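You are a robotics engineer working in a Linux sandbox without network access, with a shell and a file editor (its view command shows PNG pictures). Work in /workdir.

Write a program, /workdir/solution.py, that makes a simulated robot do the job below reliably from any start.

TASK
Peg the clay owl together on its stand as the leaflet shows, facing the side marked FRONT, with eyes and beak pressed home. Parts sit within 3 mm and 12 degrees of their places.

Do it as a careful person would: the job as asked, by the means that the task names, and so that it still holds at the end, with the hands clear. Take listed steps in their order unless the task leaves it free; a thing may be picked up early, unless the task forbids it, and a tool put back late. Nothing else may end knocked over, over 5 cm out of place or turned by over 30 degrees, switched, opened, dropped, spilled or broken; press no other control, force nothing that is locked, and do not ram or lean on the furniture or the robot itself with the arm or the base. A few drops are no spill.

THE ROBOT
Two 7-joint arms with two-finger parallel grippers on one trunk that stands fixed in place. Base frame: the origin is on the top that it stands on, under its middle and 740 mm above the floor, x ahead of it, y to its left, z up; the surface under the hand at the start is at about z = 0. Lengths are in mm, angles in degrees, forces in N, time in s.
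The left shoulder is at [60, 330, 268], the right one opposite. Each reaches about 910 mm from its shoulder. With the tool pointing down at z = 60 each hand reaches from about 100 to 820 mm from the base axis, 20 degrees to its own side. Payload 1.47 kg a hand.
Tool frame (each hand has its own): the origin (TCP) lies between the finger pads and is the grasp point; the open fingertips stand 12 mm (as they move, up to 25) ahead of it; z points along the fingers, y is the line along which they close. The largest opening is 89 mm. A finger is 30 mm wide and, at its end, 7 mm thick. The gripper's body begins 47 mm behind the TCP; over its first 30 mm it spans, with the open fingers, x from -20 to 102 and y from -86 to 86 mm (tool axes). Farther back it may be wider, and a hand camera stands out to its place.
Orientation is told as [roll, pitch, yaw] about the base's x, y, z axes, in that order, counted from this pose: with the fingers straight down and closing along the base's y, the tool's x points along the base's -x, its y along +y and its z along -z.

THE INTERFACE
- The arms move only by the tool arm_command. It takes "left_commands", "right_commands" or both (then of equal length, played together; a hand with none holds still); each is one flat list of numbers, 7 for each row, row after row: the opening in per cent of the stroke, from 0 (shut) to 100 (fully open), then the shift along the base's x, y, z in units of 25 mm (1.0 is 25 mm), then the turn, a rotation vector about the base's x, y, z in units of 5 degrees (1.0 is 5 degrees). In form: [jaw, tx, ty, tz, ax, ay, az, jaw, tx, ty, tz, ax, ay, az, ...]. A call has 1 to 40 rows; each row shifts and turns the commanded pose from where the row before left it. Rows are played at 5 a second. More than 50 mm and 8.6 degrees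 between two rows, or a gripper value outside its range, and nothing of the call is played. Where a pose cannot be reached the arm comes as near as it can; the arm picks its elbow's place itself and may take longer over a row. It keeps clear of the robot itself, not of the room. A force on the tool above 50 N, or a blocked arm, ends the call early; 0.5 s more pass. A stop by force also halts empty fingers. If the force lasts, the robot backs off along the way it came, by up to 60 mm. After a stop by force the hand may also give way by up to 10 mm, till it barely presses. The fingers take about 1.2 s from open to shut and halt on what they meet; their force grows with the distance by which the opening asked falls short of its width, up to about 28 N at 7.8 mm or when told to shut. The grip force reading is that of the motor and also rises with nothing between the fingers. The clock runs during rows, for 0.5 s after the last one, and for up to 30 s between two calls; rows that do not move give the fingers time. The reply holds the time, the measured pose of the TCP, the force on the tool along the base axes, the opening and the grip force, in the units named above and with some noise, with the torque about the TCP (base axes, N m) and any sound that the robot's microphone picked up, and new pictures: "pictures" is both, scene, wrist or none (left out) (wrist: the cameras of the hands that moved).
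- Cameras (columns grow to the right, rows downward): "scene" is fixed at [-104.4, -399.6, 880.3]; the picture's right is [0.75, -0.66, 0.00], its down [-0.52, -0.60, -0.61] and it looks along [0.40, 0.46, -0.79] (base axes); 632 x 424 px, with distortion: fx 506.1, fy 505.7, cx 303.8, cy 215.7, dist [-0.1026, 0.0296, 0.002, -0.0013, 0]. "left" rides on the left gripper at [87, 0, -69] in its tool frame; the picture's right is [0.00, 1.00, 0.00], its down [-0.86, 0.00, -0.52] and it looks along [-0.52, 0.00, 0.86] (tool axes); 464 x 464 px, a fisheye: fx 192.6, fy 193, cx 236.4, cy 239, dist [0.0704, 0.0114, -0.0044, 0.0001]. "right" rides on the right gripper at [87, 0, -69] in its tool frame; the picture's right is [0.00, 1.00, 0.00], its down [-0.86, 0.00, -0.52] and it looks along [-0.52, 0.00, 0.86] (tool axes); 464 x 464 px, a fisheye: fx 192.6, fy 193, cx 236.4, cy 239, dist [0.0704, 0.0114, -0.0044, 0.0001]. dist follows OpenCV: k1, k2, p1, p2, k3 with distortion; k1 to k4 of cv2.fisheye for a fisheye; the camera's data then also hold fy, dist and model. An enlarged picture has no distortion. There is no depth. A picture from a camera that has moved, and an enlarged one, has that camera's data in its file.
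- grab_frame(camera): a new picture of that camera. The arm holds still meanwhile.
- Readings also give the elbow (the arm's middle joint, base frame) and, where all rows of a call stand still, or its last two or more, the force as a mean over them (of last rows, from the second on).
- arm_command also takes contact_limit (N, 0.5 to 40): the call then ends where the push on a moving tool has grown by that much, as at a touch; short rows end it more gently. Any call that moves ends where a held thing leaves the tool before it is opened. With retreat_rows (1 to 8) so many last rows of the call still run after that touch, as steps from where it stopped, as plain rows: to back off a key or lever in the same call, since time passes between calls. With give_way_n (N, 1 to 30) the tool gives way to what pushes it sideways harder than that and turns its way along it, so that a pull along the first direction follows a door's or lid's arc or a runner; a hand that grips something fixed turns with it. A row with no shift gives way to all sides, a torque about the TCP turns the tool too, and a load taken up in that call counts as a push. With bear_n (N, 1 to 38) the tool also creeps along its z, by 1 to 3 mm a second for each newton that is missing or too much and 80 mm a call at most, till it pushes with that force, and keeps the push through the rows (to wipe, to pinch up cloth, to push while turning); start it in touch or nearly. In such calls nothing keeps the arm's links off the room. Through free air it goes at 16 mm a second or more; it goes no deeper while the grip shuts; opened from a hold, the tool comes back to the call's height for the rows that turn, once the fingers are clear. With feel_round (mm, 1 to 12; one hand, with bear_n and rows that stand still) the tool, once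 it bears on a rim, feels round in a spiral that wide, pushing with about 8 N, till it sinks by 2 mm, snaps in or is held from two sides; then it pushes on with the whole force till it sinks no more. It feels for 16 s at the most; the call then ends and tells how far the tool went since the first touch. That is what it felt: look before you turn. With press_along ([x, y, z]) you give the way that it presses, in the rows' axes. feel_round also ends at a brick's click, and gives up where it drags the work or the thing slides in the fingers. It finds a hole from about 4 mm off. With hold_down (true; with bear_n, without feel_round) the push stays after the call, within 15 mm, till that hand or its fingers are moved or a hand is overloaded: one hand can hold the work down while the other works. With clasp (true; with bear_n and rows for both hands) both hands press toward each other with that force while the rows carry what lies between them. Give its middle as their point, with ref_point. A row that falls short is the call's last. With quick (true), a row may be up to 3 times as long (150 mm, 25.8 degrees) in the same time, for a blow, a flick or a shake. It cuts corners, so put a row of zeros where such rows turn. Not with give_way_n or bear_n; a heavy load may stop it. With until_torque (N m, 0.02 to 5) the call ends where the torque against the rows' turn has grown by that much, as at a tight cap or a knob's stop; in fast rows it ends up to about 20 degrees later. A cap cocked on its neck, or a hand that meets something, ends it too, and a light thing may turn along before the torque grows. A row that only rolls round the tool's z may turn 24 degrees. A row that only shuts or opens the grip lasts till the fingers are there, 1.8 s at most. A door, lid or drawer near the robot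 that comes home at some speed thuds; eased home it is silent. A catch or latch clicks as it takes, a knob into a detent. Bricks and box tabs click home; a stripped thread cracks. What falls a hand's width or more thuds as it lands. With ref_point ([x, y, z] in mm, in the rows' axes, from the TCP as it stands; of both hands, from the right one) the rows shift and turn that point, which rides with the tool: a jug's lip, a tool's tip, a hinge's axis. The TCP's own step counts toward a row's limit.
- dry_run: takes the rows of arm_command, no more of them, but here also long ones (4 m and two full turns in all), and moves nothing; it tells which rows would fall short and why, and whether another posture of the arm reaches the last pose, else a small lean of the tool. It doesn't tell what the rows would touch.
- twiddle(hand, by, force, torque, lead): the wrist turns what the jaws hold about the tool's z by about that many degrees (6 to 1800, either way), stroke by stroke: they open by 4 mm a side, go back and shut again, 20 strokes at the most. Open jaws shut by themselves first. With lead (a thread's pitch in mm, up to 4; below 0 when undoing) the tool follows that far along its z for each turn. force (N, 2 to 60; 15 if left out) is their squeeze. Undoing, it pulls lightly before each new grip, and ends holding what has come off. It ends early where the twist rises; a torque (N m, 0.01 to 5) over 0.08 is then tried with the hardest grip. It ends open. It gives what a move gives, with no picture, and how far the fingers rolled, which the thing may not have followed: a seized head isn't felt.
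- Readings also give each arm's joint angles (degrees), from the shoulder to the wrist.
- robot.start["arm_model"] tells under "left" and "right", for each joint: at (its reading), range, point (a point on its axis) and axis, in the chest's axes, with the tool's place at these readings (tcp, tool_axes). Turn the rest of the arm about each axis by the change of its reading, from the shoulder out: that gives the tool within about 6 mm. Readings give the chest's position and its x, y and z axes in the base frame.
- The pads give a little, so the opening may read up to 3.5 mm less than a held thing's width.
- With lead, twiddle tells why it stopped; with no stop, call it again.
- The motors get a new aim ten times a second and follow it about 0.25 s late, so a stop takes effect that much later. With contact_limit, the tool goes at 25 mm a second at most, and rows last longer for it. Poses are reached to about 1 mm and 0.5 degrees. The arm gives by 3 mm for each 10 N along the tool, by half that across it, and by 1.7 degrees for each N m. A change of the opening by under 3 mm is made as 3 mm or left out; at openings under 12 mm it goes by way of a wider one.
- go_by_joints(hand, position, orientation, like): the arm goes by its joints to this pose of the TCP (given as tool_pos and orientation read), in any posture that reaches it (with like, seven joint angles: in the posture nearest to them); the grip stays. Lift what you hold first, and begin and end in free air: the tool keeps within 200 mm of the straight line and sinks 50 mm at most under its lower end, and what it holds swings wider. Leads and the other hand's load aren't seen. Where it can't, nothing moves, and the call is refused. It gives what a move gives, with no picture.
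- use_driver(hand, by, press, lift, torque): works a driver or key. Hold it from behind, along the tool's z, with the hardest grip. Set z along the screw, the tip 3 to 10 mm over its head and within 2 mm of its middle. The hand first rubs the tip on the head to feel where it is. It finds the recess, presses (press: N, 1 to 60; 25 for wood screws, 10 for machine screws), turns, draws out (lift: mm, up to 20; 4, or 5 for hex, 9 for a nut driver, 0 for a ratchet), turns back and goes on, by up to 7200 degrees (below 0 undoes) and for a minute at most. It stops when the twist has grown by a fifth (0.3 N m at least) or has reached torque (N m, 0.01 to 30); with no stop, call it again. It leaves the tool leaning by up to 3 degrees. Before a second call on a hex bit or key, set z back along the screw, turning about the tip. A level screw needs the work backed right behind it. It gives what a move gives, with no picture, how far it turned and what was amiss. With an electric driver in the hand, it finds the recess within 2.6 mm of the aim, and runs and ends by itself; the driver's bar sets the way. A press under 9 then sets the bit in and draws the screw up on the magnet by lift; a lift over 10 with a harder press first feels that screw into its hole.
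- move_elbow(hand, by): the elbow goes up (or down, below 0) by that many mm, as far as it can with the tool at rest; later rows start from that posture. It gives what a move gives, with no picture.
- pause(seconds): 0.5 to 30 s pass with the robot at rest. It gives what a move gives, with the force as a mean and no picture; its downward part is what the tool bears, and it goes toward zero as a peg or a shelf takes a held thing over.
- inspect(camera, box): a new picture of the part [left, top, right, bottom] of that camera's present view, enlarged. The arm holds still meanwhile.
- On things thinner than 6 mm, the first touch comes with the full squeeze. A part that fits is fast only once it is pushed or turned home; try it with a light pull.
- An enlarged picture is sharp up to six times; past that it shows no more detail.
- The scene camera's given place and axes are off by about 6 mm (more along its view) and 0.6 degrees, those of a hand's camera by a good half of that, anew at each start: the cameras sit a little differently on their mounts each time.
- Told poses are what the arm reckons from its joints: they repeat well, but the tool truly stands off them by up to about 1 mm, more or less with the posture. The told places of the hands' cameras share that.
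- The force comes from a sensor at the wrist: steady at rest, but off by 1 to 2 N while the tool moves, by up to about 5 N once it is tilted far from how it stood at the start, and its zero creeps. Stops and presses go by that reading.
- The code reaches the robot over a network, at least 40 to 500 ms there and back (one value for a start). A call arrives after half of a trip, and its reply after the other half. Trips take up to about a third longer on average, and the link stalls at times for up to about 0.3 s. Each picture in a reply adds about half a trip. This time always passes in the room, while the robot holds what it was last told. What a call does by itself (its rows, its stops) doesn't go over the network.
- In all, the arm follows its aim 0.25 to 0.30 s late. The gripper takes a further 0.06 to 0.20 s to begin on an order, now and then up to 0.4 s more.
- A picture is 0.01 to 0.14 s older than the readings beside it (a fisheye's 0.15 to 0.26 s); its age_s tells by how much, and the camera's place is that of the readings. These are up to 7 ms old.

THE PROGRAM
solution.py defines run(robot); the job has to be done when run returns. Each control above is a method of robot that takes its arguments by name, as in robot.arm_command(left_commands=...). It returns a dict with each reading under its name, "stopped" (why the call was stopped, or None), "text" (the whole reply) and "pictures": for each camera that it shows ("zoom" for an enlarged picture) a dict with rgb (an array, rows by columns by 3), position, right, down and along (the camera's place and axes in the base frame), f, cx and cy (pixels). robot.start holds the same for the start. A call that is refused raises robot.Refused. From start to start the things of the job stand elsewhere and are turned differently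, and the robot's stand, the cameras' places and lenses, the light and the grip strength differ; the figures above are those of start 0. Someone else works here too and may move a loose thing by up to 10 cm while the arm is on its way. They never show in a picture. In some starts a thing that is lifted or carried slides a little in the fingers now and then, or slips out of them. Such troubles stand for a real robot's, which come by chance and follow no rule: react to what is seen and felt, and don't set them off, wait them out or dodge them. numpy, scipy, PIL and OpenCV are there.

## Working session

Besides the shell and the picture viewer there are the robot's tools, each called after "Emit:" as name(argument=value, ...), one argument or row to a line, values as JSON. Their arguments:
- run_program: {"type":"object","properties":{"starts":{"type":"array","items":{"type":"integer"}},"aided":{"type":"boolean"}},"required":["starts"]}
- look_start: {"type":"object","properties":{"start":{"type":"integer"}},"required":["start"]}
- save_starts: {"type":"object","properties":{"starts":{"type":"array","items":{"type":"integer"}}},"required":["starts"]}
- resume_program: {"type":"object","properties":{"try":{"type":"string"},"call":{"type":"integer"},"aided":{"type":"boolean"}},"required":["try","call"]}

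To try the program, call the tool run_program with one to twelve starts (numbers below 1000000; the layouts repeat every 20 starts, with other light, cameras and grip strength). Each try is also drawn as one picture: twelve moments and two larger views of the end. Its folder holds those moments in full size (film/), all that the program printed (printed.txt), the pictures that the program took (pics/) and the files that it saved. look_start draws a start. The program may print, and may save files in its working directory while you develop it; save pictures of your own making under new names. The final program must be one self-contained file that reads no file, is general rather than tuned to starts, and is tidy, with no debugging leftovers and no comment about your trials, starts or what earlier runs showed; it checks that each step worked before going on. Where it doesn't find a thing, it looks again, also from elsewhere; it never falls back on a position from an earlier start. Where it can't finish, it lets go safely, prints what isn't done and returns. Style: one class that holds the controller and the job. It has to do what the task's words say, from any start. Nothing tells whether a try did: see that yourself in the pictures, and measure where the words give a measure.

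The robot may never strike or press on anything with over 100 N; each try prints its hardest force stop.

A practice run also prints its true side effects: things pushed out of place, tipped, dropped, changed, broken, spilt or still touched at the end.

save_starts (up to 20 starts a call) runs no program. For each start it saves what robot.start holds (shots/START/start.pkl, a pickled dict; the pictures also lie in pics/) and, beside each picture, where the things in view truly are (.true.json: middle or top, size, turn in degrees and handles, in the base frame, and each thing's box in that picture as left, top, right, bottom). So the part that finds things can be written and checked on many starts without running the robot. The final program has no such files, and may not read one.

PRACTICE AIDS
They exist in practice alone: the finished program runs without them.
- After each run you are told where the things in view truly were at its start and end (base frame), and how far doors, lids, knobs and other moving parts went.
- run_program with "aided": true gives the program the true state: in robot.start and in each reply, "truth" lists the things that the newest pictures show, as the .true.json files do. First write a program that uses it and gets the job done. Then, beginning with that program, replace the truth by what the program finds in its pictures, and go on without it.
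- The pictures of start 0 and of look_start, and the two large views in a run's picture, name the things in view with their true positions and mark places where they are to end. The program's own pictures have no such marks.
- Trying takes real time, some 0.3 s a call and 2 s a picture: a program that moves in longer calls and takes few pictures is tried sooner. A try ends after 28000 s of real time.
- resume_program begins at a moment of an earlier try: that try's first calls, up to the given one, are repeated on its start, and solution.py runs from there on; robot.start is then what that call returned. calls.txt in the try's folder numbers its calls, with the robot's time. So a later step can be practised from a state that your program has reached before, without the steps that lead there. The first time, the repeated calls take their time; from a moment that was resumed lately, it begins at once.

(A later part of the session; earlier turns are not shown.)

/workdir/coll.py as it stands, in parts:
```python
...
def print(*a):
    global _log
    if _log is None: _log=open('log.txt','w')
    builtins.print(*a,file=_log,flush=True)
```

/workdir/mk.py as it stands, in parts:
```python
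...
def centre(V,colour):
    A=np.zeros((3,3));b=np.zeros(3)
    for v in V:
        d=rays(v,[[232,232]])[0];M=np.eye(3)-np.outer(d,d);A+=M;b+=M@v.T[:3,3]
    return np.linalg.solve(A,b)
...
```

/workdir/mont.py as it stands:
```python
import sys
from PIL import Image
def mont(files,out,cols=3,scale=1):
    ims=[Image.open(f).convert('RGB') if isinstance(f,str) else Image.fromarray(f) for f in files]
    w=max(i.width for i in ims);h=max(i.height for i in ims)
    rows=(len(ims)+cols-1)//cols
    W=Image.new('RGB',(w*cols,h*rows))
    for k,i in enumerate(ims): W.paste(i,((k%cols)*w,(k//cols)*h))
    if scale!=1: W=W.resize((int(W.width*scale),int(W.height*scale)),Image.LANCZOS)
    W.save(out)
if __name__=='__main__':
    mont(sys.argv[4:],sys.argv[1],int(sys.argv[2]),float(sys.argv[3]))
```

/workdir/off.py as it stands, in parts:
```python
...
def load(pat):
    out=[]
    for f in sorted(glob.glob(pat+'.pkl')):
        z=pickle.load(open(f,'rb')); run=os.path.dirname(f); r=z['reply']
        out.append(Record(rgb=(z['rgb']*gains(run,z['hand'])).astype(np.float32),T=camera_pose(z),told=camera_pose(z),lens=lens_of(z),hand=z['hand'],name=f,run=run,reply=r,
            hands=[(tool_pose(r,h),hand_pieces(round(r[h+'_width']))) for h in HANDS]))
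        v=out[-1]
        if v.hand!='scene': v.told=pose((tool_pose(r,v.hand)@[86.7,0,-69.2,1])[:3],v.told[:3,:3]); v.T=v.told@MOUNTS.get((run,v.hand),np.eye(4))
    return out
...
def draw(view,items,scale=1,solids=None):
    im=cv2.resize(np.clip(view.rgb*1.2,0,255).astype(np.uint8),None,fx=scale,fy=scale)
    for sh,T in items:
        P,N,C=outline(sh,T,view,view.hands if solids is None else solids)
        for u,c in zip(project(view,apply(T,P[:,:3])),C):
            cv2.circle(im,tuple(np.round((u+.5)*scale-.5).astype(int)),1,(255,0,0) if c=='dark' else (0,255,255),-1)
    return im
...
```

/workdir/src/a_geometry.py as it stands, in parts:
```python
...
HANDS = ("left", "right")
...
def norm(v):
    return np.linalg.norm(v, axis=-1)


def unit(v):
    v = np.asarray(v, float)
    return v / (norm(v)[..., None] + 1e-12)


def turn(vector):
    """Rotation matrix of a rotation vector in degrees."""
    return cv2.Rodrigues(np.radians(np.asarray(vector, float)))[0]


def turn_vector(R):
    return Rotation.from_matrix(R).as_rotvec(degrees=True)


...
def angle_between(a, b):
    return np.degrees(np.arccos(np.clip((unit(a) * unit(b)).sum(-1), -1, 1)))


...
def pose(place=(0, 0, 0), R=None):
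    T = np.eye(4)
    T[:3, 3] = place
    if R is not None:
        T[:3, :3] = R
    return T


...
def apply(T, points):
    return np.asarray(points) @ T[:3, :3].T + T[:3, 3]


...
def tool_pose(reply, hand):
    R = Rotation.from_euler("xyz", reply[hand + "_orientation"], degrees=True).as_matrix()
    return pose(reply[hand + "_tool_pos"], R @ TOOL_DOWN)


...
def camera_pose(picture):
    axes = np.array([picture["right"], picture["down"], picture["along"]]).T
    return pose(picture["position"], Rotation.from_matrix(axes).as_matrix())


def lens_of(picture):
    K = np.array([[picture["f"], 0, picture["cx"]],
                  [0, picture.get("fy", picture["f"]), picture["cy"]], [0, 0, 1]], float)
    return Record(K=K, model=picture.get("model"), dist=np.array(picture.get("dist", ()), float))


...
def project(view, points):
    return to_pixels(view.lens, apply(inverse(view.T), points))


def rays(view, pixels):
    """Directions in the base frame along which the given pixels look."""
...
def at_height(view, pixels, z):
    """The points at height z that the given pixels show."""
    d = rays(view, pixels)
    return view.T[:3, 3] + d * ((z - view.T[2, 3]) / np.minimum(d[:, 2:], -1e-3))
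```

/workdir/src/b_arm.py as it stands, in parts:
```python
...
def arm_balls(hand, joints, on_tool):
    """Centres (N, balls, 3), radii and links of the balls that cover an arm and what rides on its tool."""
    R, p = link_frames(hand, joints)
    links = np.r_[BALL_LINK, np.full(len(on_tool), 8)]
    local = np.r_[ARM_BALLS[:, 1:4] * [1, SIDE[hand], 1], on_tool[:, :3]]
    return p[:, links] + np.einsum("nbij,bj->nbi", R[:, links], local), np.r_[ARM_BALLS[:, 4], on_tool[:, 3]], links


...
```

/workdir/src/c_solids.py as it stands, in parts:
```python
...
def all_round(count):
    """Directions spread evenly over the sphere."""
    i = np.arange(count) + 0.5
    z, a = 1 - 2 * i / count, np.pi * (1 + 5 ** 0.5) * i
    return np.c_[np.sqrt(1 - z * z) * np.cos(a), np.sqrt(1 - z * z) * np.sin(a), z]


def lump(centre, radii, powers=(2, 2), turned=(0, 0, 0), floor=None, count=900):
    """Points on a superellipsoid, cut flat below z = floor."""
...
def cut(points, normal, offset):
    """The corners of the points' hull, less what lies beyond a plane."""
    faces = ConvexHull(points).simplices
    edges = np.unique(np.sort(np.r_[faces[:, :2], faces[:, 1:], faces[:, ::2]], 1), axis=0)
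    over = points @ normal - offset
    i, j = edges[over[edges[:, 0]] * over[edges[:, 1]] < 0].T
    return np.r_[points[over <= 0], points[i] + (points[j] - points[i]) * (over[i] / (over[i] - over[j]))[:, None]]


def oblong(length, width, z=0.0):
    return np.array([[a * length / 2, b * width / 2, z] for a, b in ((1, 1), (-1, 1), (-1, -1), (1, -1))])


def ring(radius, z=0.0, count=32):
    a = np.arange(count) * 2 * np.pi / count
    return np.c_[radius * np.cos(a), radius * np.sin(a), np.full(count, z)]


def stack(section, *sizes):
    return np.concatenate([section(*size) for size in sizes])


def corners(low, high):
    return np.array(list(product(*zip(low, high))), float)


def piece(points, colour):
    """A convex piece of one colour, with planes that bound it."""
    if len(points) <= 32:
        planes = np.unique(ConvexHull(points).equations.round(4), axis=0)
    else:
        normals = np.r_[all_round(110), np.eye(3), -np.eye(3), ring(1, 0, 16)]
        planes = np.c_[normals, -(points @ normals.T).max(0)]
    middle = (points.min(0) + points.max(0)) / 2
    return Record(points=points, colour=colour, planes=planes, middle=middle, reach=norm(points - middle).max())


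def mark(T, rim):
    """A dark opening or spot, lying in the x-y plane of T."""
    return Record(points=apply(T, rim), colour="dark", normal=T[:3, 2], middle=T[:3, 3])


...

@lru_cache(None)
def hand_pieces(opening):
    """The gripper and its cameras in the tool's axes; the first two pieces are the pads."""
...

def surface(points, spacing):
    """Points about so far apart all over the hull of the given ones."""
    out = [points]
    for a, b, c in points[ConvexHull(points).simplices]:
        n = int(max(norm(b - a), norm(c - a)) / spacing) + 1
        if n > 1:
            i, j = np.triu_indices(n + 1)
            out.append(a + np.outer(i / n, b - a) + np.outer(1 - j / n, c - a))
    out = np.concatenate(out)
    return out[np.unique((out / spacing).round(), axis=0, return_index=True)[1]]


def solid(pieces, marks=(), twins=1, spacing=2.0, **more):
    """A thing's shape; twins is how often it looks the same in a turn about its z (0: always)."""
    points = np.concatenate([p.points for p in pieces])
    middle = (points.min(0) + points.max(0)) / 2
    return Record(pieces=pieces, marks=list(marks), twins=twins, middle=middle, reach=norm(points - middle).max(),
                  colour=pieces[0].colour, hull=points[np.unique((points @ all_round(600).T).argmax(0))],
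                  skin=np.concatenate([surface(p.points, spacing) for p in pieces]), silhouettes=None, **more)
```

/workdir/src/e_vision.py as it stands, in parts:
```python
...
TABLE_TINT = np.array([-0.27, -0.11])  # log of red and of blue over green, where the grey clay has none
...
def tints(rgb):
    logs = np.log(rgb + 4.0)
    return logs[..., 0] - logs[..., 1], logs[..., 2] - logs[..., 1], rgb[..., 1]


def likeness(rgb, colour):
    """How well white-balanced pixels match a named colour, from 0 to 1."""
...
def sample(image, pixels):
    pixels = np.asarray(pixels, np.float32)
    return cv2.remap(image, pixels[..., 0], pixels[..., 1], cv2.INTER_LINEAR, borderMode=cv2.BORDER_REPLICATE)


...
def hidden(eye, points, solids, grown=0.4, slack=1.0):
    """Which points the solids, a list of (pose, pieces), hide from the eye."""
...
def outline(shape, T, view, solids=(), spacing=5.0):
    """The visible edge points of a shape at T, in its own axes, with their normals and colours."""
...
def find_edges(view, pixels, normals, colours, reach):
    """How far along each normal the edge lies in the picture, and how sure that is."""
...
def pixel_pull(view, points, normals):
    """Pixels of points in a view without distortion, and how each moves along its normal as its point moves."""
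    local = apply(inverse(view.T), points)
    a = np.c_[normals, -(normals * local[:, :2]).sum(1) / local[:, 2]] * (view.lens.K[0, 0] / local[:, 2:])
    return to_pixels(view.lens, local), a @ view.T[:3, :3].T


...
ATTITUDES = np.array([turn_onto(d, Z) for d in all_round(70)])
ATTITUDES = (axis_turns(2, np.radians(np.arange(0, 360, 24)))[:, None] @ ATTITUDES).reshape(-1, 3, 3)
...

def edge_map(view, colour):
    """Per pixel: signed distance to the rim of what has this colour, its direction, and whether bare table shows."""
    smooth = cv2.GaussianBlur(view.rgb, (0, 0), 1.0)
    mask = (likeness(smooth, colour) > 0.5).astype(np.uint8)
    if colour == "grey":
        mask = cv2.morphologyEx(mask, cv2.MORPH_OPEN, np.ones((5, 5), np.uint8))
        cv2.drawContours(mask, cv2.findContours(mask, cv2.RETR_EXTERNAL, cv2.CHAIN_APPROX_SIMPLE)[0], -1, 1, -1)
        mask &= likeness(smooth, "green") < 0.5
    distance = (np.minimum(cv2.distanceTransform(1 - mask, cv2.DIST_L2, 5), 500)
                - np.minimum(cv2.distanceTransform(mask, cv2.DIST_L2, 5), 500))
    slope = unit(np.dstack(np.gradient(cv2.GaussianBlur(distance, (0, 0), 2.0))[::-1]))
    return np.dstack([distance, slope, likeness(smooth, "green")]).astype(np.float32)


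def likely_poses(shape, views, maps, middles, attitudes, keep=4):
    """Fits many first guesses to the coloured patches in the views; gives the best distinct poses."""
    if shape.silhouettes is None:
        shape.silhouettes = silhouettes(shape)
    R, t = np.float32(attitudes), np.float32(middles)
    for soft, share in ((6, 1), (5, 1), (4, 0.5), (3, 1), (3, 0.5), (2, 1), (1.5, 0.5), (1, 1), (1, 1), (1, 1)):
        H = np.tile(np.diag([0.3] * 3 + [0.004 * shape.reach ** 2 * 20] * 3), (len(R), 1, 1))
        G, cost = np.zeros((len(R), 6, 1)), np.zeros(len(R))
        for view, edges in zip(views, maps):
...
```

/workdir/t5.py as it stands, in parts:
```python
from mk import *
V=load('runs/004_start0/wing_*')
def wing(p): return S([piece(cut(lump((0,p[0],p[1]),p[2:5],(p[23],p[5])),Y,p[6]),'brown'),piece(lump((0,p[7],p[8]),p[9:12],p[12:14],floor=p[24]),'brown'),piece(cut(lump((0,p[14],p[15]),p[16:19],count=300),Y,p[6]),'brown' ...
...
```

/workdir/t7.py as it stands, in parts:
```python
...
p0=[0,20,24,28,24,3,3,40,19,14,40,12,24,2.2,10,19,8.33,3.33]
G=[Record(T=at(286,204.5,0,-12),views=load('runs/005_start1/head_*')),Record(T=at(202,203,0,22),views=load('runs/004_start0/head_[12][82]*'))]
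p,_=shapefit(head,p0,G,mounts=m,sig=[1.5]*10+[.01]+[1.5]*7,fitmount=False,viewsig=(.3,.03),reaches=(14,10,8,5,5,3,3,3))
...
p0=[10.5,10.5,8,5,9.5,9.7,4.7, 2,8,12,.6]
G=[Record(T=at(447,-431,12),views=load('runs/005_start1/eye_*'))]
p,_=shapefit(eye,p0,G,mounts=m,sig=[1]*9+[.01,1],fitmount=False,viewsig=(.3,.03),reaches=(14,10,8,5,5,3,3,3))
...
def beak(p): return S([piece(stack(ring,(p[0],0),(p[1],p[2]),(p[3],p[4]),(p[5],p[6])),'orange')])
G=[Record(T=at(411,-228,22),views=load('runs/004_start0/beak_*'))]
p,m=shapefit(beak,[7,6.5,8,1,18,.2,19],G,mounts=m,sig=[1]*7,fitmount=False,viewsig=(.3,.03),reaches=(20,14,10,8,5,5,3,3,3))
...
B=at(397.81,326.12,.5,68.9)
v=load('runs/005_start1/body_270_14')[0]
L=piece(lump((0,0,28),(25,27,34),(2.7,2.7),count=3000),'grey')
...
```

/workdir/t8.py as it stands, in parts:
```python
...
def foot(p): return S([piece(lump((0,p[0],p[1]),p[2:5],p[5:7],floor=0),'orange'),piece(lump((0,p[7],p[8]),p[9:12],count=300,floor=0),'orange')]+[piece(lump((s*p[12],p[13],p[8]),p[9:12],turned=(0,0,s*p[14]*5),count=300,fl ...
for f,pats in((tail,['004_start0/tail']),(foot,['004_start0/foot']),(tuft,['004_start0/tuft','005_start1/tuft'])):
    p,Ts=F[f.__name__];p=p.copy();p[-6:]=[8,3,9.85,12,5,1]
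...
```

View /workdir/v/m.png

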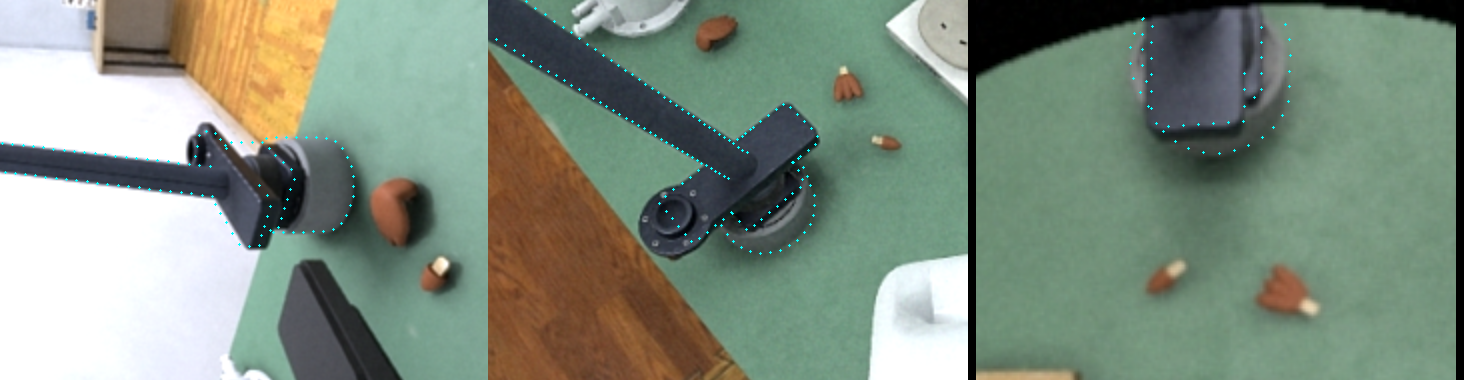

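```bash
cd /workdir && cat > src/d_shapes.py <<'E'


def level(x, y, z, yaw=0.0):
    return pose((x, y, z), turn(Z * yaw))


def both_sides(points, colour):
    return [piece(points, colour), piece(points * [-1, 1, 1], colour)]


# A pegged part has its origin at the root of its peg, which points along -z and is widest along x.
# Body, head and stand have theirs at the foot of their axis, and their front toward -x.
FOOT_SEATS = [level(-35, 16 * s, 36.6, -90 - 20 * s) for s in (1, -1)]
TAIL_SEAT = level(34, 0, 36.6, 90)
WING_SEATS = [level(0, 14.5, 56, 180), level(0, -14.5, 56)]
EYE_SEATS = [pose((-19, 11.8 * s, 24.5), turn(-90 * Y)) for s in (1, -1)]
BEAK_SEAT = pose((-19, 0, 9.5), turn(-90 * Y))
TUFT_SEATS = [level(0, 13.5 * s, 40, 90) for s in (1, -1)]
SLOT = oblong(8.4, 3.4)
PEG = piece(stack(oblong, (8, 3, 2), (8, 3, -9.85), (5, 1, -12)), "wood")
PIN = piece(stack(ring, (2, 2), (2, -9.15), (0.8, -12)), "wood")
BREAST_DOTS = np.array([(-25.6, y, z) for z, row in ((18.3, [0]), (26.1, [-5.2, 5.2]), (34.5, [-10.5, 0, 10.5]),
                                                     (43, [-5.1, 5.1])) for y in row])

# grips: (middle, closing axis, dislike).  rests: turns about x in which a part lies on the table.
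# lays: (turn about x in which it may be let go, turn in which it then lies).
SHAPES = {
    "foot": solid([piece(lump((0, 0.9, 3.9), (8.95, 11.1, 9.1), (2.64, 2.5), floor=0), "orange"),
                   piece(lump((0, -9.2, 2.9), (3.6, 7.65, 4.8), floor=0, count=300), "orange"),
                   *both_sides(lump((5.9, -9.3, 2.9), (3.6, 7.65, 4.8), turned=Z * 17.5, floor=0, count=300), "orange"),
                   PEG],
                  grips=[((0, 0, 4), X, 0)], rests=[39, 155, 168], lays=[(39, 39), (52, 39), (64, 39)]),
    "tail": solid([piece(lump((0, 0, 13.15), (6.8, 5.9, 18.6), (2, 2.22), floor=0), "brown"),
                   *both_sides(lump((7.57, 0, 13.1), (6.8, 5.9, 18.6), (2, 2.22), Y * 16.75, 0), "brown"), PEG],
                  twins=2, grips=[((0, 0, 22), X, 0), ((0, 0, 14), Y, 0)], rests=[92], lays=[(92, 92)]),
    "wing": solid([piece(cut(lump((0, -16.55, -14.9), (17.5, 6.8, 22.6), (2.2, 2.2)), Y, -13.1), "brown"),
                   piece(lump((0, -7.6, 3), (11.5, 12.4, 6.05), (2.6, 2.8), floor=0), "brown"),
                   piece(cut(lump((0, -16.55, -32.4), (5.3, 4.1, 14.5), count=300), Y, -13.1), "brown"),
                   *both_sides(cut(lump((8.3, -16.55, -28.5), (5.3, 4.1, 14.5), turned=Y * 1.5, count=300), Y, -13.1),
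                               "brown"), PEG],
                  grips=[((0, -7.6, 3), X, 0), ((0, -16.55, -15), X, 0), ((0, -18, -22), Y, 3), ((0, -8, 4.5), Z, 6)],
                  rests=[-65.5, 90], lays=[(-65.5, -65.5)]),
    "tuft": solid([piece(lump((0, 0, 1.9), (7.8, 6.2, 19.1), (1.8, 1.8), floor=0), "brown"), PEG],
                  twins=2, grips=[((0, 0, 3), X, 0), ((0, 0, 3), Y, 0)], rests=[95], lays=[(95, 95)]),
    "beak": solid([piece(stack(ring, (6.8, 0), (6.45, 8.7), (0.85, 18.8)), "orange"), PIN],
                  twins=0, grips=[((0, 0, 5), X, 0)], rests=[0, 63, 92, 119], lays=[(92, 92)]),
    "eye": solid([piece(stack(ring, (10.5, 0), (10.55, 8.1), (7.9, 10.2)), "grey"), PIN],
                 [mark(level(0, 0, 10.1), ring(4.8))],
                 twins=0, grips=[((0, 0, 4.5), X, 0)], rests=[0, 53, 90, 180], lays=[(53, 53), (80, 90)]),
    "body": solid([piece(cut(lump((0, 0, 28), (25.05, 27.05, 34), (2.7, 2.7), floor=0, count=1500), Z, 55.9), "grey"),
                   piece(stack(ring, (9.5, 50), (9.5, 65.5)), "grey")],
                  [mark(level(0, 0, 65.5), oblong(8.6, 8.6))] + [mark(seat, SLOT) for seat in WING_SEATS],
                  grips=[((0, 0, 29), X, 1), ((0, 0, 29), Y, 0)], rests=[0, 90, -90], lays=[(0, 0)]),
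    "head": solid([piece(cut(cut(lump((0, 0, 20.5), (24, 28, 23.4), (3, 3), floor=0, count=1500), Z, 39.95), -X, 19),
                         "grey")],
                  [mark(seat, SLOT) for seat in TUFT_SEATS] + [mark(seat, ring(2.3)) for seat in EYE_SEATS + [BEAK_SEAT]],
                  grips=[((0, 0, 20.5), Y, 0), ((2.5, 0, 20.5), X, 0)], rests=[0, 90, -90, 180], lays=[(0, 0)]),
    "stand": solid([piece(stack(oblong, (150, 150, 0), (150, 150, 17.8), (146.5, 146.5, 20)), "grey"),
                    piece(stack(oblong, (8.05, 8.05, 25), (8.05, 8.05, 116.2), (2.95, 2.95, 121.2)), "grey"),
                    piece(cut(lump((0, 0, 28), (62, 62, 10), (2.5, 3)), Z, 36.6), None),
                    piece(corners((-12, -97, 0), (12, 97, 3.5)), None),
                    piece(corners((-5, -92, 0), (5, 92, 7.5)), None)],
                   [mark(seat, SLOT) for seat in FOOT_SEATS + [TAIL_SEAT]]),
    "low block": solid([piece(corners((-47.5, -100, 0), (47.5, 100, 22)), "wood")], twins=2),
    "tall block": solid([piece(corners((-37.5, -50, 0), (37.5, 50, 4)), "wood"),
                         piece(corners((-4.7, -50, 0), (19.3, 50, 54)), "wood")],
                        [mark(level(2.8, y, 54, 90), SLOT) for y in (-28, 28)]),
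    "leaflet": solid([piece(apply(pose((0, 0, 2), turn(Y * 28)), corners((0, -210, 0), (4, 210, 298))), "grey"),
                      piece(np.r_[corners((6, -210, 0), (193, 210, 3)), corners((140, -208, 255), (143, 208, 257))], None)]),
}
TRUNK = solid([piece(stack(ring, (51, 0), (51, 60)), None), piece(corners((-38, -36, 60), (38, 36, 90)), None),
               piece(corners((-115, -29, 86), (75, 29, 114)), None),
               piece(np.r_[ring(18, 110, 12) + (-6, 0, 0), ring(18, 900, 12) + (-200, 0, 0)], None)]
              + [piece(stack(ring, (radius, 0), (radius, top)) + (60, y, 0), None)
                 for y in (-330, 330) for radius, top in ((66, 22), (50, 200))])

# The leaflet's order: (part, what carries it, seat, how far it slides on).
STEPS = ([("foot", "stand", seat, 12) for seat in FOOT_SEATS] + [("tail", "stand", TAIL_SEAT, 12)]
         + [("body", "stand", level(0, 0, 36.6), 84.6)] + [("wing", "body", seat, 12) for seat in WING_SEATS]
         + [("head", "stand", level(0, 0, 102.1), 19.1)] + [("eye", "head", seat, 12) for seat in EYE_SEATS]
         + [("beak", "head", BEAK_SEAT, 12)] + [("tuft", "head", seat, 12) for seat in TUFT_SEATS])
E
cat > t11.py <<'E'
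import time;t=time.time()
from off import *
from mk import centre
print('import',time.time()-t)
ims=[]
for k,pat in (('tail','004_start0/tail'),('foot','004_start0/foot'),('tuft','004_start0/tuft'),('wing','004_start0/wing'),('eye','005_start1/eye'),('beak','004_start0/beak'),('body','005_start1/body'),('head','005_start1/head')):
    V=load(f'runs/{pat}_*');s=SHAPES[k];W=[v for v in V if int(v.name[-6:-4])>=50][-3:]
    t=time.time();b=likely_poses(s,W,[edge_map(v,s.colour) for v in W],np.tile(centre(W,0),(len(ATTITUDES),1)),ATTITUDES)
    print(k,[(round(float(c),2),round(angle_between(T[:3,2],Z))) for c,T in b],round(time.time()-t,2))
    ims.append(draw(W[1],[(s,b[0][1])]))
mont(ims,'v/m.png',4,.6)
E
python3 t11.py
```

```text
import 6.858888149261475
tail [(0.36, 93)] 0.6
foot [(0.22, 39)] 0.58
tuft [(0.26, 94)] 0.47
wing [(0.35, 65)] 0.7
eye [(0.22, 4), (0.24, 176), (0.36, 139), (0.38, 140)] 0.25
beak [(0.29, 1)] 0.26
body [(0.64, 1), (0.65, 2), (0.67, 179), (0.7, 178)] 0.42
head [(0.55, 177), (0.59, 3), (0.74, 86), (0.75, 92)] 0.37
```

View /workdir/v/m.png

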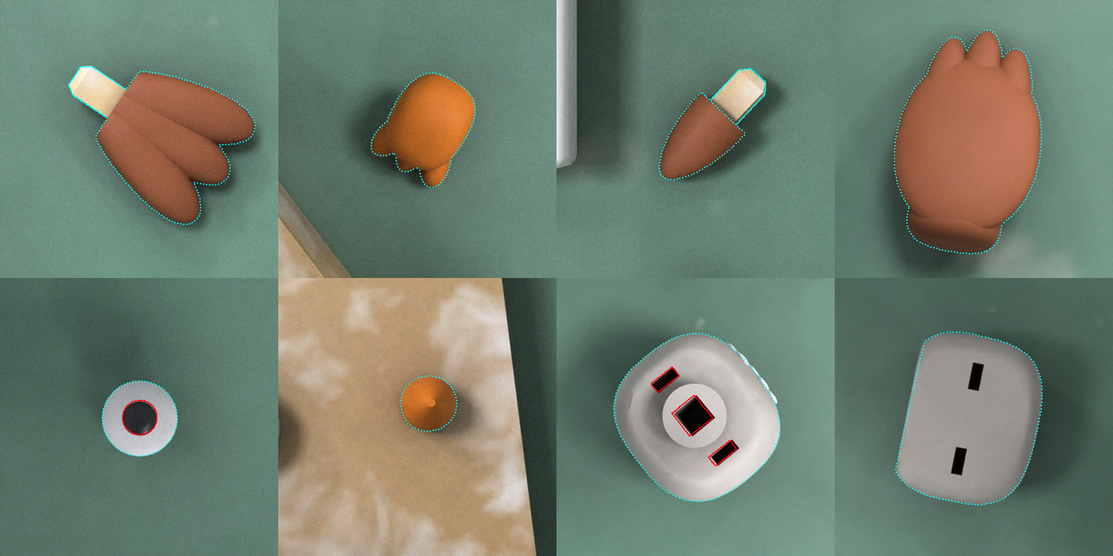

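```bash
cd /workdir && python3 - <<'E'
import re
s=open('src/c_solids.py').read()
i=s.index('def solid(')
s=s[:i]+'''def solid(pieces, marks=(), twins=1, grips=(), rests=(0,), lays=()):
    """A thing's shape; twins is how often it looks the same in a turn about its z (0: always)."""
    points = np.concatenate([p.points for p in pieces])
    middle = (points.min(0) + points.max(0)) / 2
    return Record(pieces=pieces, marks=list(marks), twins=twins, grips=grips, rests=rests, lays=lays,
                  middle=middle, reach=norm(points - middle).max(), colour=pieces[0].colour,
                  hull=points[np.unique((points @ all_round(600).T).argmax(0))], silhouettes=None,
                  skin=np.concatenate([surface(p.points, 1.5) for p in pieces]) if grips else None)
'''
s=s.replace('''    return Record(points=points, colour=colour, planes=planes, middle=middle, reach=norm(points - middle).max())
''','''    return Record(points=points, colour=colour, planes=planes, middle=middle, half=np.ptp(points, axis=0) / 2,
                  reach=norm(points - middle).max())
''')
s=s.replace('''    edges = np.unique(np.sort(np.r_[faces[:, :2], faces[:, 1:], faces[:, ::2]], 1), axis=0)
    over = points @ normal - offset
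    i, j = edges[over[edges[:, 0]] * over[edges[:, 1]] < 0].T
''','''    edges = np.sort(np.r_[faces[:, :2], faces[:, 1:], faces[:, ::2]], 1)
    over = points @ normal - offset
    i, j = np.unique(edges[over[edges[:, 0]] * over[edges[:, 1]] < 0], axis=0).T
''')
open('src/c_solids.py','w').write(s)
E
cat > src/f_finding.py <<'E'


# ---------------------------------------------------------------- finding things in pictures

MAP_CORNER, MAP_SIZE, MAP_STEP = np.array([-150.0, 850.0]), (550, 850), 2.0
FOOTPRINTS = {  # kind: (height, middle, size, turns) of the patch that it shows from above
    "stand": (20, 0, (150, 150), range(-45, 45, 5)),
    "leaflet": (0, 18, (36, 420), range(-30, 31, 2)),
    "low block": (20, 0, (95, 200), range(-90, 90, 4)),
    "tall block": (10, 0, (75, 100), range(-90, 90, 6)),
}


def new_thing(kind, T, doubt=(5, 10)):
    """A thing at pose T, which may be off by about doubt (mm, degrees)."""
    return Record(kind=kind, shape=SHAPES[kind], T=T, doubt=doubt, step=None, agreement=0.0, seen=0)


def middle_of(thing):
    return apply(thing.T, thing.shape.middle)


def lowest(shape, T):
    return apply(T, shape.hull)[:, 2].min()


def as_solids(things):
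    return [(thing.T, thing.shape.pieces) for thing in things]


def nudged(T, step):
    return pose(T[:3, 3] + step[:3], turn(step[3:]) @ T[:3, :3])


def edge_terms(thing, view, solids, reach):
    """The thing's edges in a view: points, their pull on the picture, how far off they lie, and weights."""
    points, normals, colours = outline(thing.shape, thing.T, view, solids)
    if not len(points):
        return None
    points = apply(thing.T, points)
    scale = view.lens.K[0, 0] / ((points.mean(0) - view.T[:3, 3]) @ view.T[:3, 2])
    pixels, pull = pixel_pull(view, points, normals)
    reach = int(np.clip(reach * scale, 3, 45))
    miss, sure = find_edges(view, pixels, normals, colours, reach)
    detail = colours != thing.shape.colour
    return Record(points=points, pull=pull, miss=miss, detail=detail,
                  weight=sure * np.where(detail, 0.5, 0.15) / (1 + (4 * miss / reach) ** 2),
                  met=(sure > 0.08) & (np.abs(miss) < max(1.2, 0.3 * scale)))


def adjust(things, views, others, reaches, mounts=None):
    """Fits the poses of things to their edges in the views, while each view may be off by its slack.

    With mounts, the places of the cameras on the hands are fitted too.  Sets each thing's agreement."""
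    views = [Record(**vars(view)) for view in views]
    doubts = [t.doubt for t in things] + [v.slack for v in views] + [(4, 0.5) if mounts else (1e-4, 1e-4)] * 2
    stiffness = np.concatenate([np.repeat(d, 6 // len(d)) for d in doubts]) ** -2.0
    moved = np.zeros(len(stiffness))
    for reach in reaches:
        H, G = np.diag(stiffness), -stiffness * moved
        for i, thing in enumerate(things):
            solids = as_solids(t for t in things + others if t is not thing)
            met, detail = [np.zeros(0, bool)], [np.zeros(0, bool)]
            for j, view in enumerate(views):
                terms = edge_terms(thing, view, solids + view.robot, reach)
                if terms:
                    on_thing, on_view = (np.c_[terms.pull, np.radians(np.cross(terms.points - centre, terms.pull))]
                                         for centre in (thing.T[:3, 3], view.T[:3, 3]))
                    J = np.zeros((len(on_view), len(doubts), 6))
                    J[:, i], J[:, len(things) + j] = on_thing, -on_view
                    J[:, HANDS.index(view.hand) - 2] = (-on_view.reshape(-1, 3) @ view.T[:3, :3]).reshape(-1, 6)
                    J = J.reshape(len(J), -1)
                    H += J.T @ (J * terms.weight[:, None])
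                    G += J.T @ (terms.weight * terms.miss)
                    met.append(terms.met)
                    detail.append(terms.detail)
            met, detail = np.concatenate(met), np.concatenate(detail)
            worth = np.where(detail, min(4, 0.5 * (~detail).sum() / max(detail.sum(), 1) + 0.2), 1)
            thing.agreement, thing.seen = (met * worth).sum() / max(worth.sum(), 1), len(met)
        step = np.linalg.solve(H, G)
        moved += step
        step = step.reshape(-1, 6)
        for item, by in zip(things + views, step):
            item.T = nudged(item.T, by)
        for hand, by in zip(HANDS, step[-2:]) if mounts else ():
            mounts[hand] = mounts[hand] @ nudged(np.eye(4), by)
            for view in views:
                if view.hand == hand:
                    view.T = view.T @ nudged(np.eye(4), by)


def covered(view, solids, grown):
    """The pixels of a view that show the given solids, or come close to them."""
    height, width = view.rgb.shape[:2]
    grid = np.dstack(np.meshgrid(np.arange(1.5, width, 4), np.arange(1.5, height, 4)))
    points = view.T[:3, 3] + 2000 * rays(view, grid)
    mask = hidden(view.T[:3, 3], points, solids, grown).reshape(grid.shape[:2])
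    return cv2.resize(mask.astype(np.float32), None, fx=4, fy=4)[:height, :width] > 0.2


def from_above(view, z=0.0):
    """A view turned straight down, so that the plane at height z appears as a map."""
    eye = view.T[:3, 3]
    f = (eye[2] - z) / MAP_STEP
    cx, cy = (eye[:2] - MAP_CORNER) * [1, -1] / MAP_STEP
    grid = np.dstack(np.meshgrid(*map(np.arange, MAP_SIZE))) * [MAP_STEP, -MAP_STEP] + MAP_CORNER
    pixels = project(view, np.dstack([grid, np.full(grid.shape[:2], z)]))
    if view.shown is None:
        view.shown = np.uint8(~covered(view, view.robot, 8) & (view.rgb.max(-1) > 12))
        view.shown = cv2.erode(view.shown, np.ones((5, 5), np.uint8), borderValue=0)
    return Record(T=pose(eye, np.diag([1.0, -1, -1])), rgb=sample(view.rgb, pixels), shown=sample(view.shown, pixels) > 0,
                  lens=Record(K=np.array([[f, 0, cx], [0, f, cy], [0, 0, 1]]), model=None, dist=()), robot=[])


def table_edges(views):
    """The least and greatest x and y of the green top, and whether a wall stands at its left and its right."""
    maps = [from_above(view) for view in views]
    shown = sum(m.shown.astype(int) for m in maps)
    green, grey = (sum(likeness(m.rgb, c) * m.shown for m in maps) > 0.6 * shown + 0.01 for c in ("green", "grey"))
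    green = cv2.morphologyEx(green.astype(np.uint8), cv2.MORPH_OPEN, np.ones((9, 9), np.uint8))
    (top, bottom), (near, far) = (np.flatnonzero(green.sum(axis) > 50)[[0, -1]] for axis in (1, 0))
    walls = [grey[rows, near:far].sum() >= 0.5 * (shown[rows, near:far] > 0).sum()
             for rows in (slice(max(top - 40, 0), top), slice(bottom, bottom + 40))]
    return np.array([[near, bottom], [far, top]]) * [MAP_STEP, -MAP_STEP] + MAP_CORNER, walls


def find_fixture(kind, views, known, edges):
    """The rough pose of a large thing, from the patch that it makes on the green top; None if there is none."""
    z, middle, size, yaws = FOOTPRINTS[kind]
    maps = [from_above(view, z) for view in views]
    shown = [m.shown & ~covered(m, as_solids(known), 0) for m in maps]
    patch = sum((2 * likeness(m.rgb, SHAPES[kind].colour) - 1) * s for m, s in zip(maps, shown)) / (sum(shown) + 0.1)
    reach = int(norm(size) / 2 / MAP_STEP) + 20
    grid = np.dstack(np.meshgrid(*[np.arange(-reach, reach + 1)] * 2)) * [MAP_STEP, -MAP_STEP]
    (near, bottom), (far, top) = ((edges - MAP_CORNER) / [MAP_STEP, -MAP_STEP]).astype(int)
    found = []
    for yaw in yaws:
        local = grid @ turn(Z * yaw)[:2, :2]
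        out = (np.abs(local - (middle, 0)) - np.array(size) / 2).max(-1)
        inside, around = out < 0, (out > 0) & (out < 25)
        if kind == "leaflet":
            around = around * np.where(local[..., 0] < 0, 1, 3 * (local[..., 0] < size[0]))
        score = cv2.filter2D(np.float32(patch), -1, np.float32(inside / inside.sum() - around / around.sum()))
        _, best, _, place = cv2.minMaxLoc(score[top:bottom, near:far - 30])
        found.append((best, *(np.add(place, (near, top)) * [MAP_STEP, -MAP_STEP] + MAP_CORNER), 0, yaw))
    return level(*max(found)[1:]) if max(found)[0] > 0.7 else None


def patches(view, solids, grown, z=10.0):
    """The patches of clay colour in a view that none of the solids explains."""
    rgb = cv2.GaussianBlur(view.rgb, (0, 0), 0.8)
    free = ~covered(view, solids + view.robot, grown) & (True if view.shown is None else view.shown)
    red, blue, light = tints(rgb)
    out = []
    for name in ("red", "grey"):
        mask = (likeness(rgb, name) > 0.6) & free
        if name == "grey":
            mask &= (red > -0.06) & (blue > -0.09)
        count, labels, stats, centres = cv2.connectedComponentsWithStats(
            cv2.morphologyEx(mask.astype(np.uint8), cv2.MORPH_OPEN, np.ones((2, 2), np.uint8)))
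        for i in np.flatnonzero(stats[:, 4] >= 8)[1:]:
            place = at_height(view, centres[i], z)[0]
            way = place - view.T[:3, 3]
            slant = unit(way) @ view.T[:3, 2]
            area = stats[i, 4] * (norm(way) / view.lens.K[0, 0]) ** 2 * slant ** 3
            if 45 < area < 12000:
                colour = name if name == "grey" else "orange" if np.median((red + blue)[labels == i]) < -0.12 else "brown"
                out.append(Record(place=place, area=area, colour=colour, eye=view.T[:3, 3], way=unit(way)))
    return out


def crossing(lines):
    """The point nearest to the lines of sight of some patches."""
    across = [np.eye(3) - np.outer(p.way, p.way) for p in lines]
    return np.linalg.solve(sum(across) + 1e-3 * np.eye(3),
                           sum(M @ p.eye for M, p in zip(across, lines)) + 1e-3 * lines[0].place)


def off_line(patch, point):
    return norm(np.cross(point - patch.eye, patch.way))


def resting(shape):
    """Attitudes in which a shape is likely to lie."""
    tilts = [turn(X * tilt) for tilt in shape.rests]
    return np.array([turn(Z * yaw) @ R for R in tilts for yaw in range(0, 360, 10)])


def recognise(kinds, views, known, middle, area, random):
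    """The part, of one of these kinds, that fits best what the views show about a point."""
    maps, best = {}, None
    for kind in sorted(kinds, key=lambda k: abs(np.log(1.3 * SHAPES[k].reach ** 2 / area))):
        shape = SHAPES[kind]
        if shape.colour not in maps:
            maps[shape.colour] = [edge_map(view, shape.colour, as_solids(known)) for view in views]
        attitudes = np.concatenate([resting(shape)] * 4 + [ATTITUDES])
        spread = max(1.0, np.sqrt(area) - shape.reach) / 2
        middles = middle + random.normal(0, 1, (len(attitudes), 3)) * [spread, spread, 1]
        for _, T in likely_poses(shape, views, maps[shape.colour], middles, attitudes):
            thing = new_thing(kind, T)
            adjust([thing], views, known, (2.5, 1.5, 1.0))
            if thing.agreement > 0.4:
                adjust([thing], views, known, (1.0, 0.6, 0.4))
            if lowest(shape, thing.T) > -2.5 and (best is None or thing.agreement > best.agreement):
                best = thing
            if best and best.agreement > 0.88:
                return best
    return best


def breast_contrast(T, view):
    """How much paler the places of the body's dots are than the clay between them; None if they face away."""
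    if unit(view.T[:3, 3] - apply(T, BREAST_DOTS[4])) @ -T[:3, 0] < 0.35:
        return None
    gaps = BREAST_DOTS[[1, 2, 4, 6, 7]]
    dots, clay = (sample(view.rgb, project(view, apply(T, p))[None])[0, :, 1] for p in (gaps, gaps + (0.8, 0, -6)))
    return np.median(dots / clay)
E
python3 - <<'E'
s=open('/workdir/src/e_vision.py').read()
s=s.replace('''def edge_map(view, colour):
    """Per pixel: signed distance to the rim of what has this colour, its direction, and whether bare table shows."""
    smooth = cv2.GaussianBlur(view.rgb, (0, 0), 1.0)
    mask = (likeness(smooth, colour) > 0.5).astype(np.uint8)
''','''def edge_map(view, colour, solids=()):
    """Per pixel: signed distance to the rim of what has this colour, its direction, and whether bare table shows."""
    smooth = cv2.GaussianBlur(view.rgb, (0, 0), 1.0)
    alike = [(T, pieces) for T, pieces in solids if pieces[0].colour == colour]
    mask = ((likeness(smooth, colour) > 0.5) & ~covered(view, alike, 0.3)).astype(np.uint8)
''')
s=s.replace('attitudes, keep=4','attitudes, keep=6')
open('/workdir/src/e_vision.py','w').write(s)
s=open('/workdir/src/c_solids.py').read()
s=s.replace('''def surface(points''','''def robot_solids(reply):
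    """Both arms and hands as they stand, to tell what they hide."""
    out = []
    for hand in HANDS:
        centres, _, _ = arm_balls(hand, reply[hand + "_joint angles"], np.zeros((0, 4)))
        out += [(pose(centre), ARM_PIECE) for centre in centres[0]]
        out.append((tool_pose(reply, hand), hand_pieces(round(reply[hand + "_width"]))))
    return out


def surface(points''').replace('''@lru_cache(None)
def hand_pieces''','''ARM_PIECE = [piece(48 * all_round(20), "white")]


@lru_cache(None)
def hand_pieces''')
open('/workdir/src/c_solids.py','w').write(s)
s=open('/workdir/off.py').read()
s=s.replace('[a-e]_','[a-g]_').replace("        v=out[-1]\n","        v=out[-1]; v.robot=robot_solids(r); v.slack=(.4,.04); v.shown=None\n").replace('view.hands if solids','view.robot if solids')
open('/workdir/off.py','w').write(s)
E
cat > t12.py <<'E'
import time;t=time.time()
from off import *
import json
print('import',time.time()-t)
def frames(n):
    s=pickle.load(open(f'shots/{n}/start.pkl','rb'));out=[]
    for c,p in s['pictures'].items():
        im=cv2.blur(p['rgb'].astype(np.float32),(5,5));r,b,l=tints(im); m=(r<-.12)&(b<-.02)&(l>50)
        g=np.exp([TABLE_TINT[0]-np.median(r[m]),0,TABLE_TINT[1]-np.median(b[m])])*110/np.median(l[m])
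        out.append(Record(rgb=np.float32(p['rgb']*g),T=camera_pose(p),lens=lens_of(p),robot=robot_solids(s)+[(np.eye(4),TRUNK.pieces)],shown=None,hand=c))
    return out
def truth(n):
    T={}
    for c in('scene','left','right'):
        for t in json.load(open(f'shots/{n}/pics/000_{c}.true.json'))['things']: T[t['name'],tuple(t['centre'])]=t
    return list(T.values())
if __name__=='__main__':
  for n in range(20):
    t=time.time();V=frames(n);tr={x['name']:x for x in truth(n)};st=np.array(tr['tall peg block']['centre'][:2])-[63,200]
    e,w=table_edges(V);known=[];o=''
    for k,c in(('stand',(*st,-90)),('leaflet','owl leaflet'),('low block','low peg block'),('tall block','tall peg block')):
        T=find_fixture(k,V,known,e)
        if T is None: o+=' NONE '+k;continue
        if isinstance(c,str): c=(*tr[c]['centre'][:2],tr[c]['yaw'])
        th=new_thing(k,T);known.append(th);o+=' | %s %.0f'%((middle_of(th)[:2]-c[:2]).round(),turn_vector(T[:3,:3])[2]-90-c[2])
    print(n,(e-st).ravel(),[int(a) for a in w],o,round(time.time()-t,1))
E
python3 t12.py
```

```text
import 2.093217134475708
0 [-374. -600.  390.  596.] [0, 1]  | [-4. -4.] 0 | [-2. -2.] 0 | [-4. -2.] -1 | [-5. -6.] 0 4.6
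1 [-370. -596.  390.  588.] [0, 1]  | [2. 2.] 0 | [2. 0.] 0 | [ 5. -2.] 0 | [5. 0.] 0 4.5
2 [-426. -600.  384.  590.] [0, 1]  | [-4. -4.] 0 | [0. 1.] -1 | [-1.  0.] 1 | [-7. -4.] 0 4.5
3 [-428. -600.  392.  606.] [0, 1]  | [ 4. -2.] 0 | [2. 9.] -4 | [-2. -6.] -2 | [3. 4.] 0 4.7
4 [-428. -604.  394.  600.] [0, 1]  | [ 2. -4.] 0 | [ 4. -4.] 0 | [ 1. -6.] 1 | [ 1. -6.] 0 4.8
5 [-428. -606.  388.  600.] [0, 1]  | [-2.  0.] 0 | [-2. -6.] 0 | [-4. -4.] -1 | [-3. -2.] 0 4.6
6 [-430. -602.  388.  598.] [0, 1]  | [-2. -2.] 0 | [-2. -1.] -1 | [-1.  3.] -1 | [-5. -4.] 0 4.5
7 [-420. -600.  386.  594.] [0, 1]  | [-2. -2.] 0 | [-2.  1.] 2 | [-1.  0.] 0 | [-3. -6.] 0 4.0
8 [-422. -598.  390.  610.] [0, 1]  | [ 0. -2.] 0 | [1. 1.] 0 | [ 4. -2.] -1 | [ 1. -4.] 0 4.0
9 [-428. -596.  382.  582.] [0, 1]  | [0. 0.] 0 | [2. 0.] 0 | [2. 6.] -2 | [-1.  2.] 0 4.5
10 [-434. -614.  386.  588.] [0, 1]  | [-4. -2.] 0 | [-3. -5.] 0 | [-5.  0.] -2 | [-5. -6.] 0 4.5
11 [-428. -600.  394.  592.] [0, 1]  | [ 0. -2.] 0 | [-2.  7.] 1 | [0. 3.] 1 | [-1. -4.] 0 4.4
12 [-420. -596.  392.  606.] [0, 1]  | [0. 0.] 0 | [-1.  0.] 0 | [1. 1.] -1 | [ 3. -2.] 0 4.3
13 [-412. -604.  384.  596.] [0, 1]  | [-4. -2.] 0 | [-4. -5.] 0 | [-4. -5.] 0 | [-3. -4.] 0 4.6
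14 [-418. -602.  386.  598.] [0, 1]  | [-2.  0.] 0 | [-2. -4.] -1 | [1. 1.] -2 | [-1. -2.] 0 4.6
15 [-426. -586.  390.  598.] [0, 1]  | [-4.  2.] 0 | [-4.  2.] -1 | [-2.  5.] -1 | [-3.  0.] 0 4.8
16 [-428. -596.  390.  598.] [0, 1]  | [-4.  2.] 0 | [-2.  1.] 0 | [-4.  1.] -1 | [-7. -2.] 0 4.6
17 [-410. -596.  384.  582.] [0, 1]  | [-2. -2.] 0 | [-2.  1.] 1 | [-2.  0.] 1 | [-3. -8.] 0 4.9
18 [-436. -604.  388.  620.] [0, 1]  | [-4. -2.] 0 | [-2. 24.] 0 | [-1.  1.] -2 | [-5. -4.] 0 4.9
19 [-436. -596.  384.  590.] [0, 1]  | [-4. -2.] 0 | [-6.  3.] -1 | [-5. -2.] 1 | [-7. -6.] 0 4.7
```

```bash
cd /workdir && python3 - <<'E'
import pickle,glob
for f in sorted(glob.glob('runs/005_start1/grip_*_a.pkl')):
    z=pickle.load(open(f,'rb'));print(f[16:],z['reply']['right_width'],z['reply']['right_grasp_force'],end='; ')
r=z['reply'];print({k:v for k,v in r.items() if k not in('truth','text') and not k.startswith('left')});print(r['text'][:300]);print({k:v for k,v in z.items() if k not in('rgb','truth','reply')})
import json
for n in range(0,20,4):
    s=pickle.load(open(f'shots/{n}/start.pkl','rb'));print(s['left_tool_pos'],s['right_tool_pos'],s['right_orientation'],s['right_joint angles'])
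E
```

```text
grip_-45_60_a.pkl 53.3 0.0; grip_-90_0_a.pkl 0.0 22.3; grip_0_100_a.pkl 88.7 0.0; grip_0_25_a.pkl 22.0 0.1; grip_45_25_a.pkl 22.0 0.1; grip_90_100_a.pkl 88.7 0.0; grip_90_25_a.pkl 22.0 0.1; {'stopped': None, 'clock': 352.3, 'right_tool_pos': [330.3, -120.2, 260.0], 'right_orientation': [0.2, 0.2, 90.0], 'right_force': [-0.1, 0.3, -0.4], 'right_mean force': [0.07, 0.27, -0.32], 'right_wrist_torque': [-0.05, -0.02, 0.0], 'right_width': 22.0, 'right_grasp_force': 0.1, 'right_joint angles': [-70.7, -19.2, 92.9, 108.2, -159.9, -72.2, -74.2], 'right_elbow': [77.1, -219.1, 543.9], 'chest position': [0.1, 0.1, 268.1], 'chest axes': [[1.0, 0.0, 0.0], [0.0, 1.0, 0.0], [0.0, 0.0, 1.0]]}
clock: 352.3
left_tool_pos: [368.3, 106.0, 279.5]
left_orientation: [-89.9, -0.1, -31.4]
left_force: [-0.7, 5.4, -1.2]
left_mean force: [-0.69, 5.37, -1.23]
left_wrist_torque: [-0.16, 0.1, 0.5]
left_width: 88.7
left_grasp_force: 0.0
left_joint angles: [-12.3, 12.1, 11.4, 126.4, 63.2, 109.3, 127.7]
l
{'position': array([330.1, 210.2, 279.4]), 'right': array([ 2.8e-03, -3.0e-04, -1.0e+00]), 'down': array([ 1.    , -0.0032,  0.0028]), 'along': array([-3.2e-03, -1.0e+00,  3.0e-04]), 'f': 526.9, 'cx': 327.6, 'cy': 228.4, 'age_s': 0.191, 'hand': 'left', 'box': [132, 165, 282, 315]}
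[351.4, 172.8, 326.1] [368.3, -133.8, 378.7] [0.0, 0.0, 0.0] [58.2, -22.6, -19.8, 112.9, -7.5, 88.5, -140.0]
[462.2, 25.7, 306.3] [471.0, -424.3, 301.9] [-0.1, 0.0, 0.0] [-63.6, -16.4, 44.7, 116.4, 11.8, 75.6, 157.0]
[357.9, 158.9, 374.7] [365.7, -140.1, 389.2] [0.0, -0.1, 0.0] [57.5, -23.3, -19.3, 111.8, -7.6, 90.3, -140.4]
[332.0, 207.8, 392.5] [374.7, -113.8, 349.1] [-0.1, 0.1, 0.0] [55.3, -19.5, -17.1, 115.7, -5.6, 83.2, -140.1]
[391.9, 2.4, 402.5] [354.7, -297.1, 345.5] [0.1, -0.1, -0.1] [72.2, -53.0, -38.4, 126.7, -30.1, 98.1, -138.0]
```

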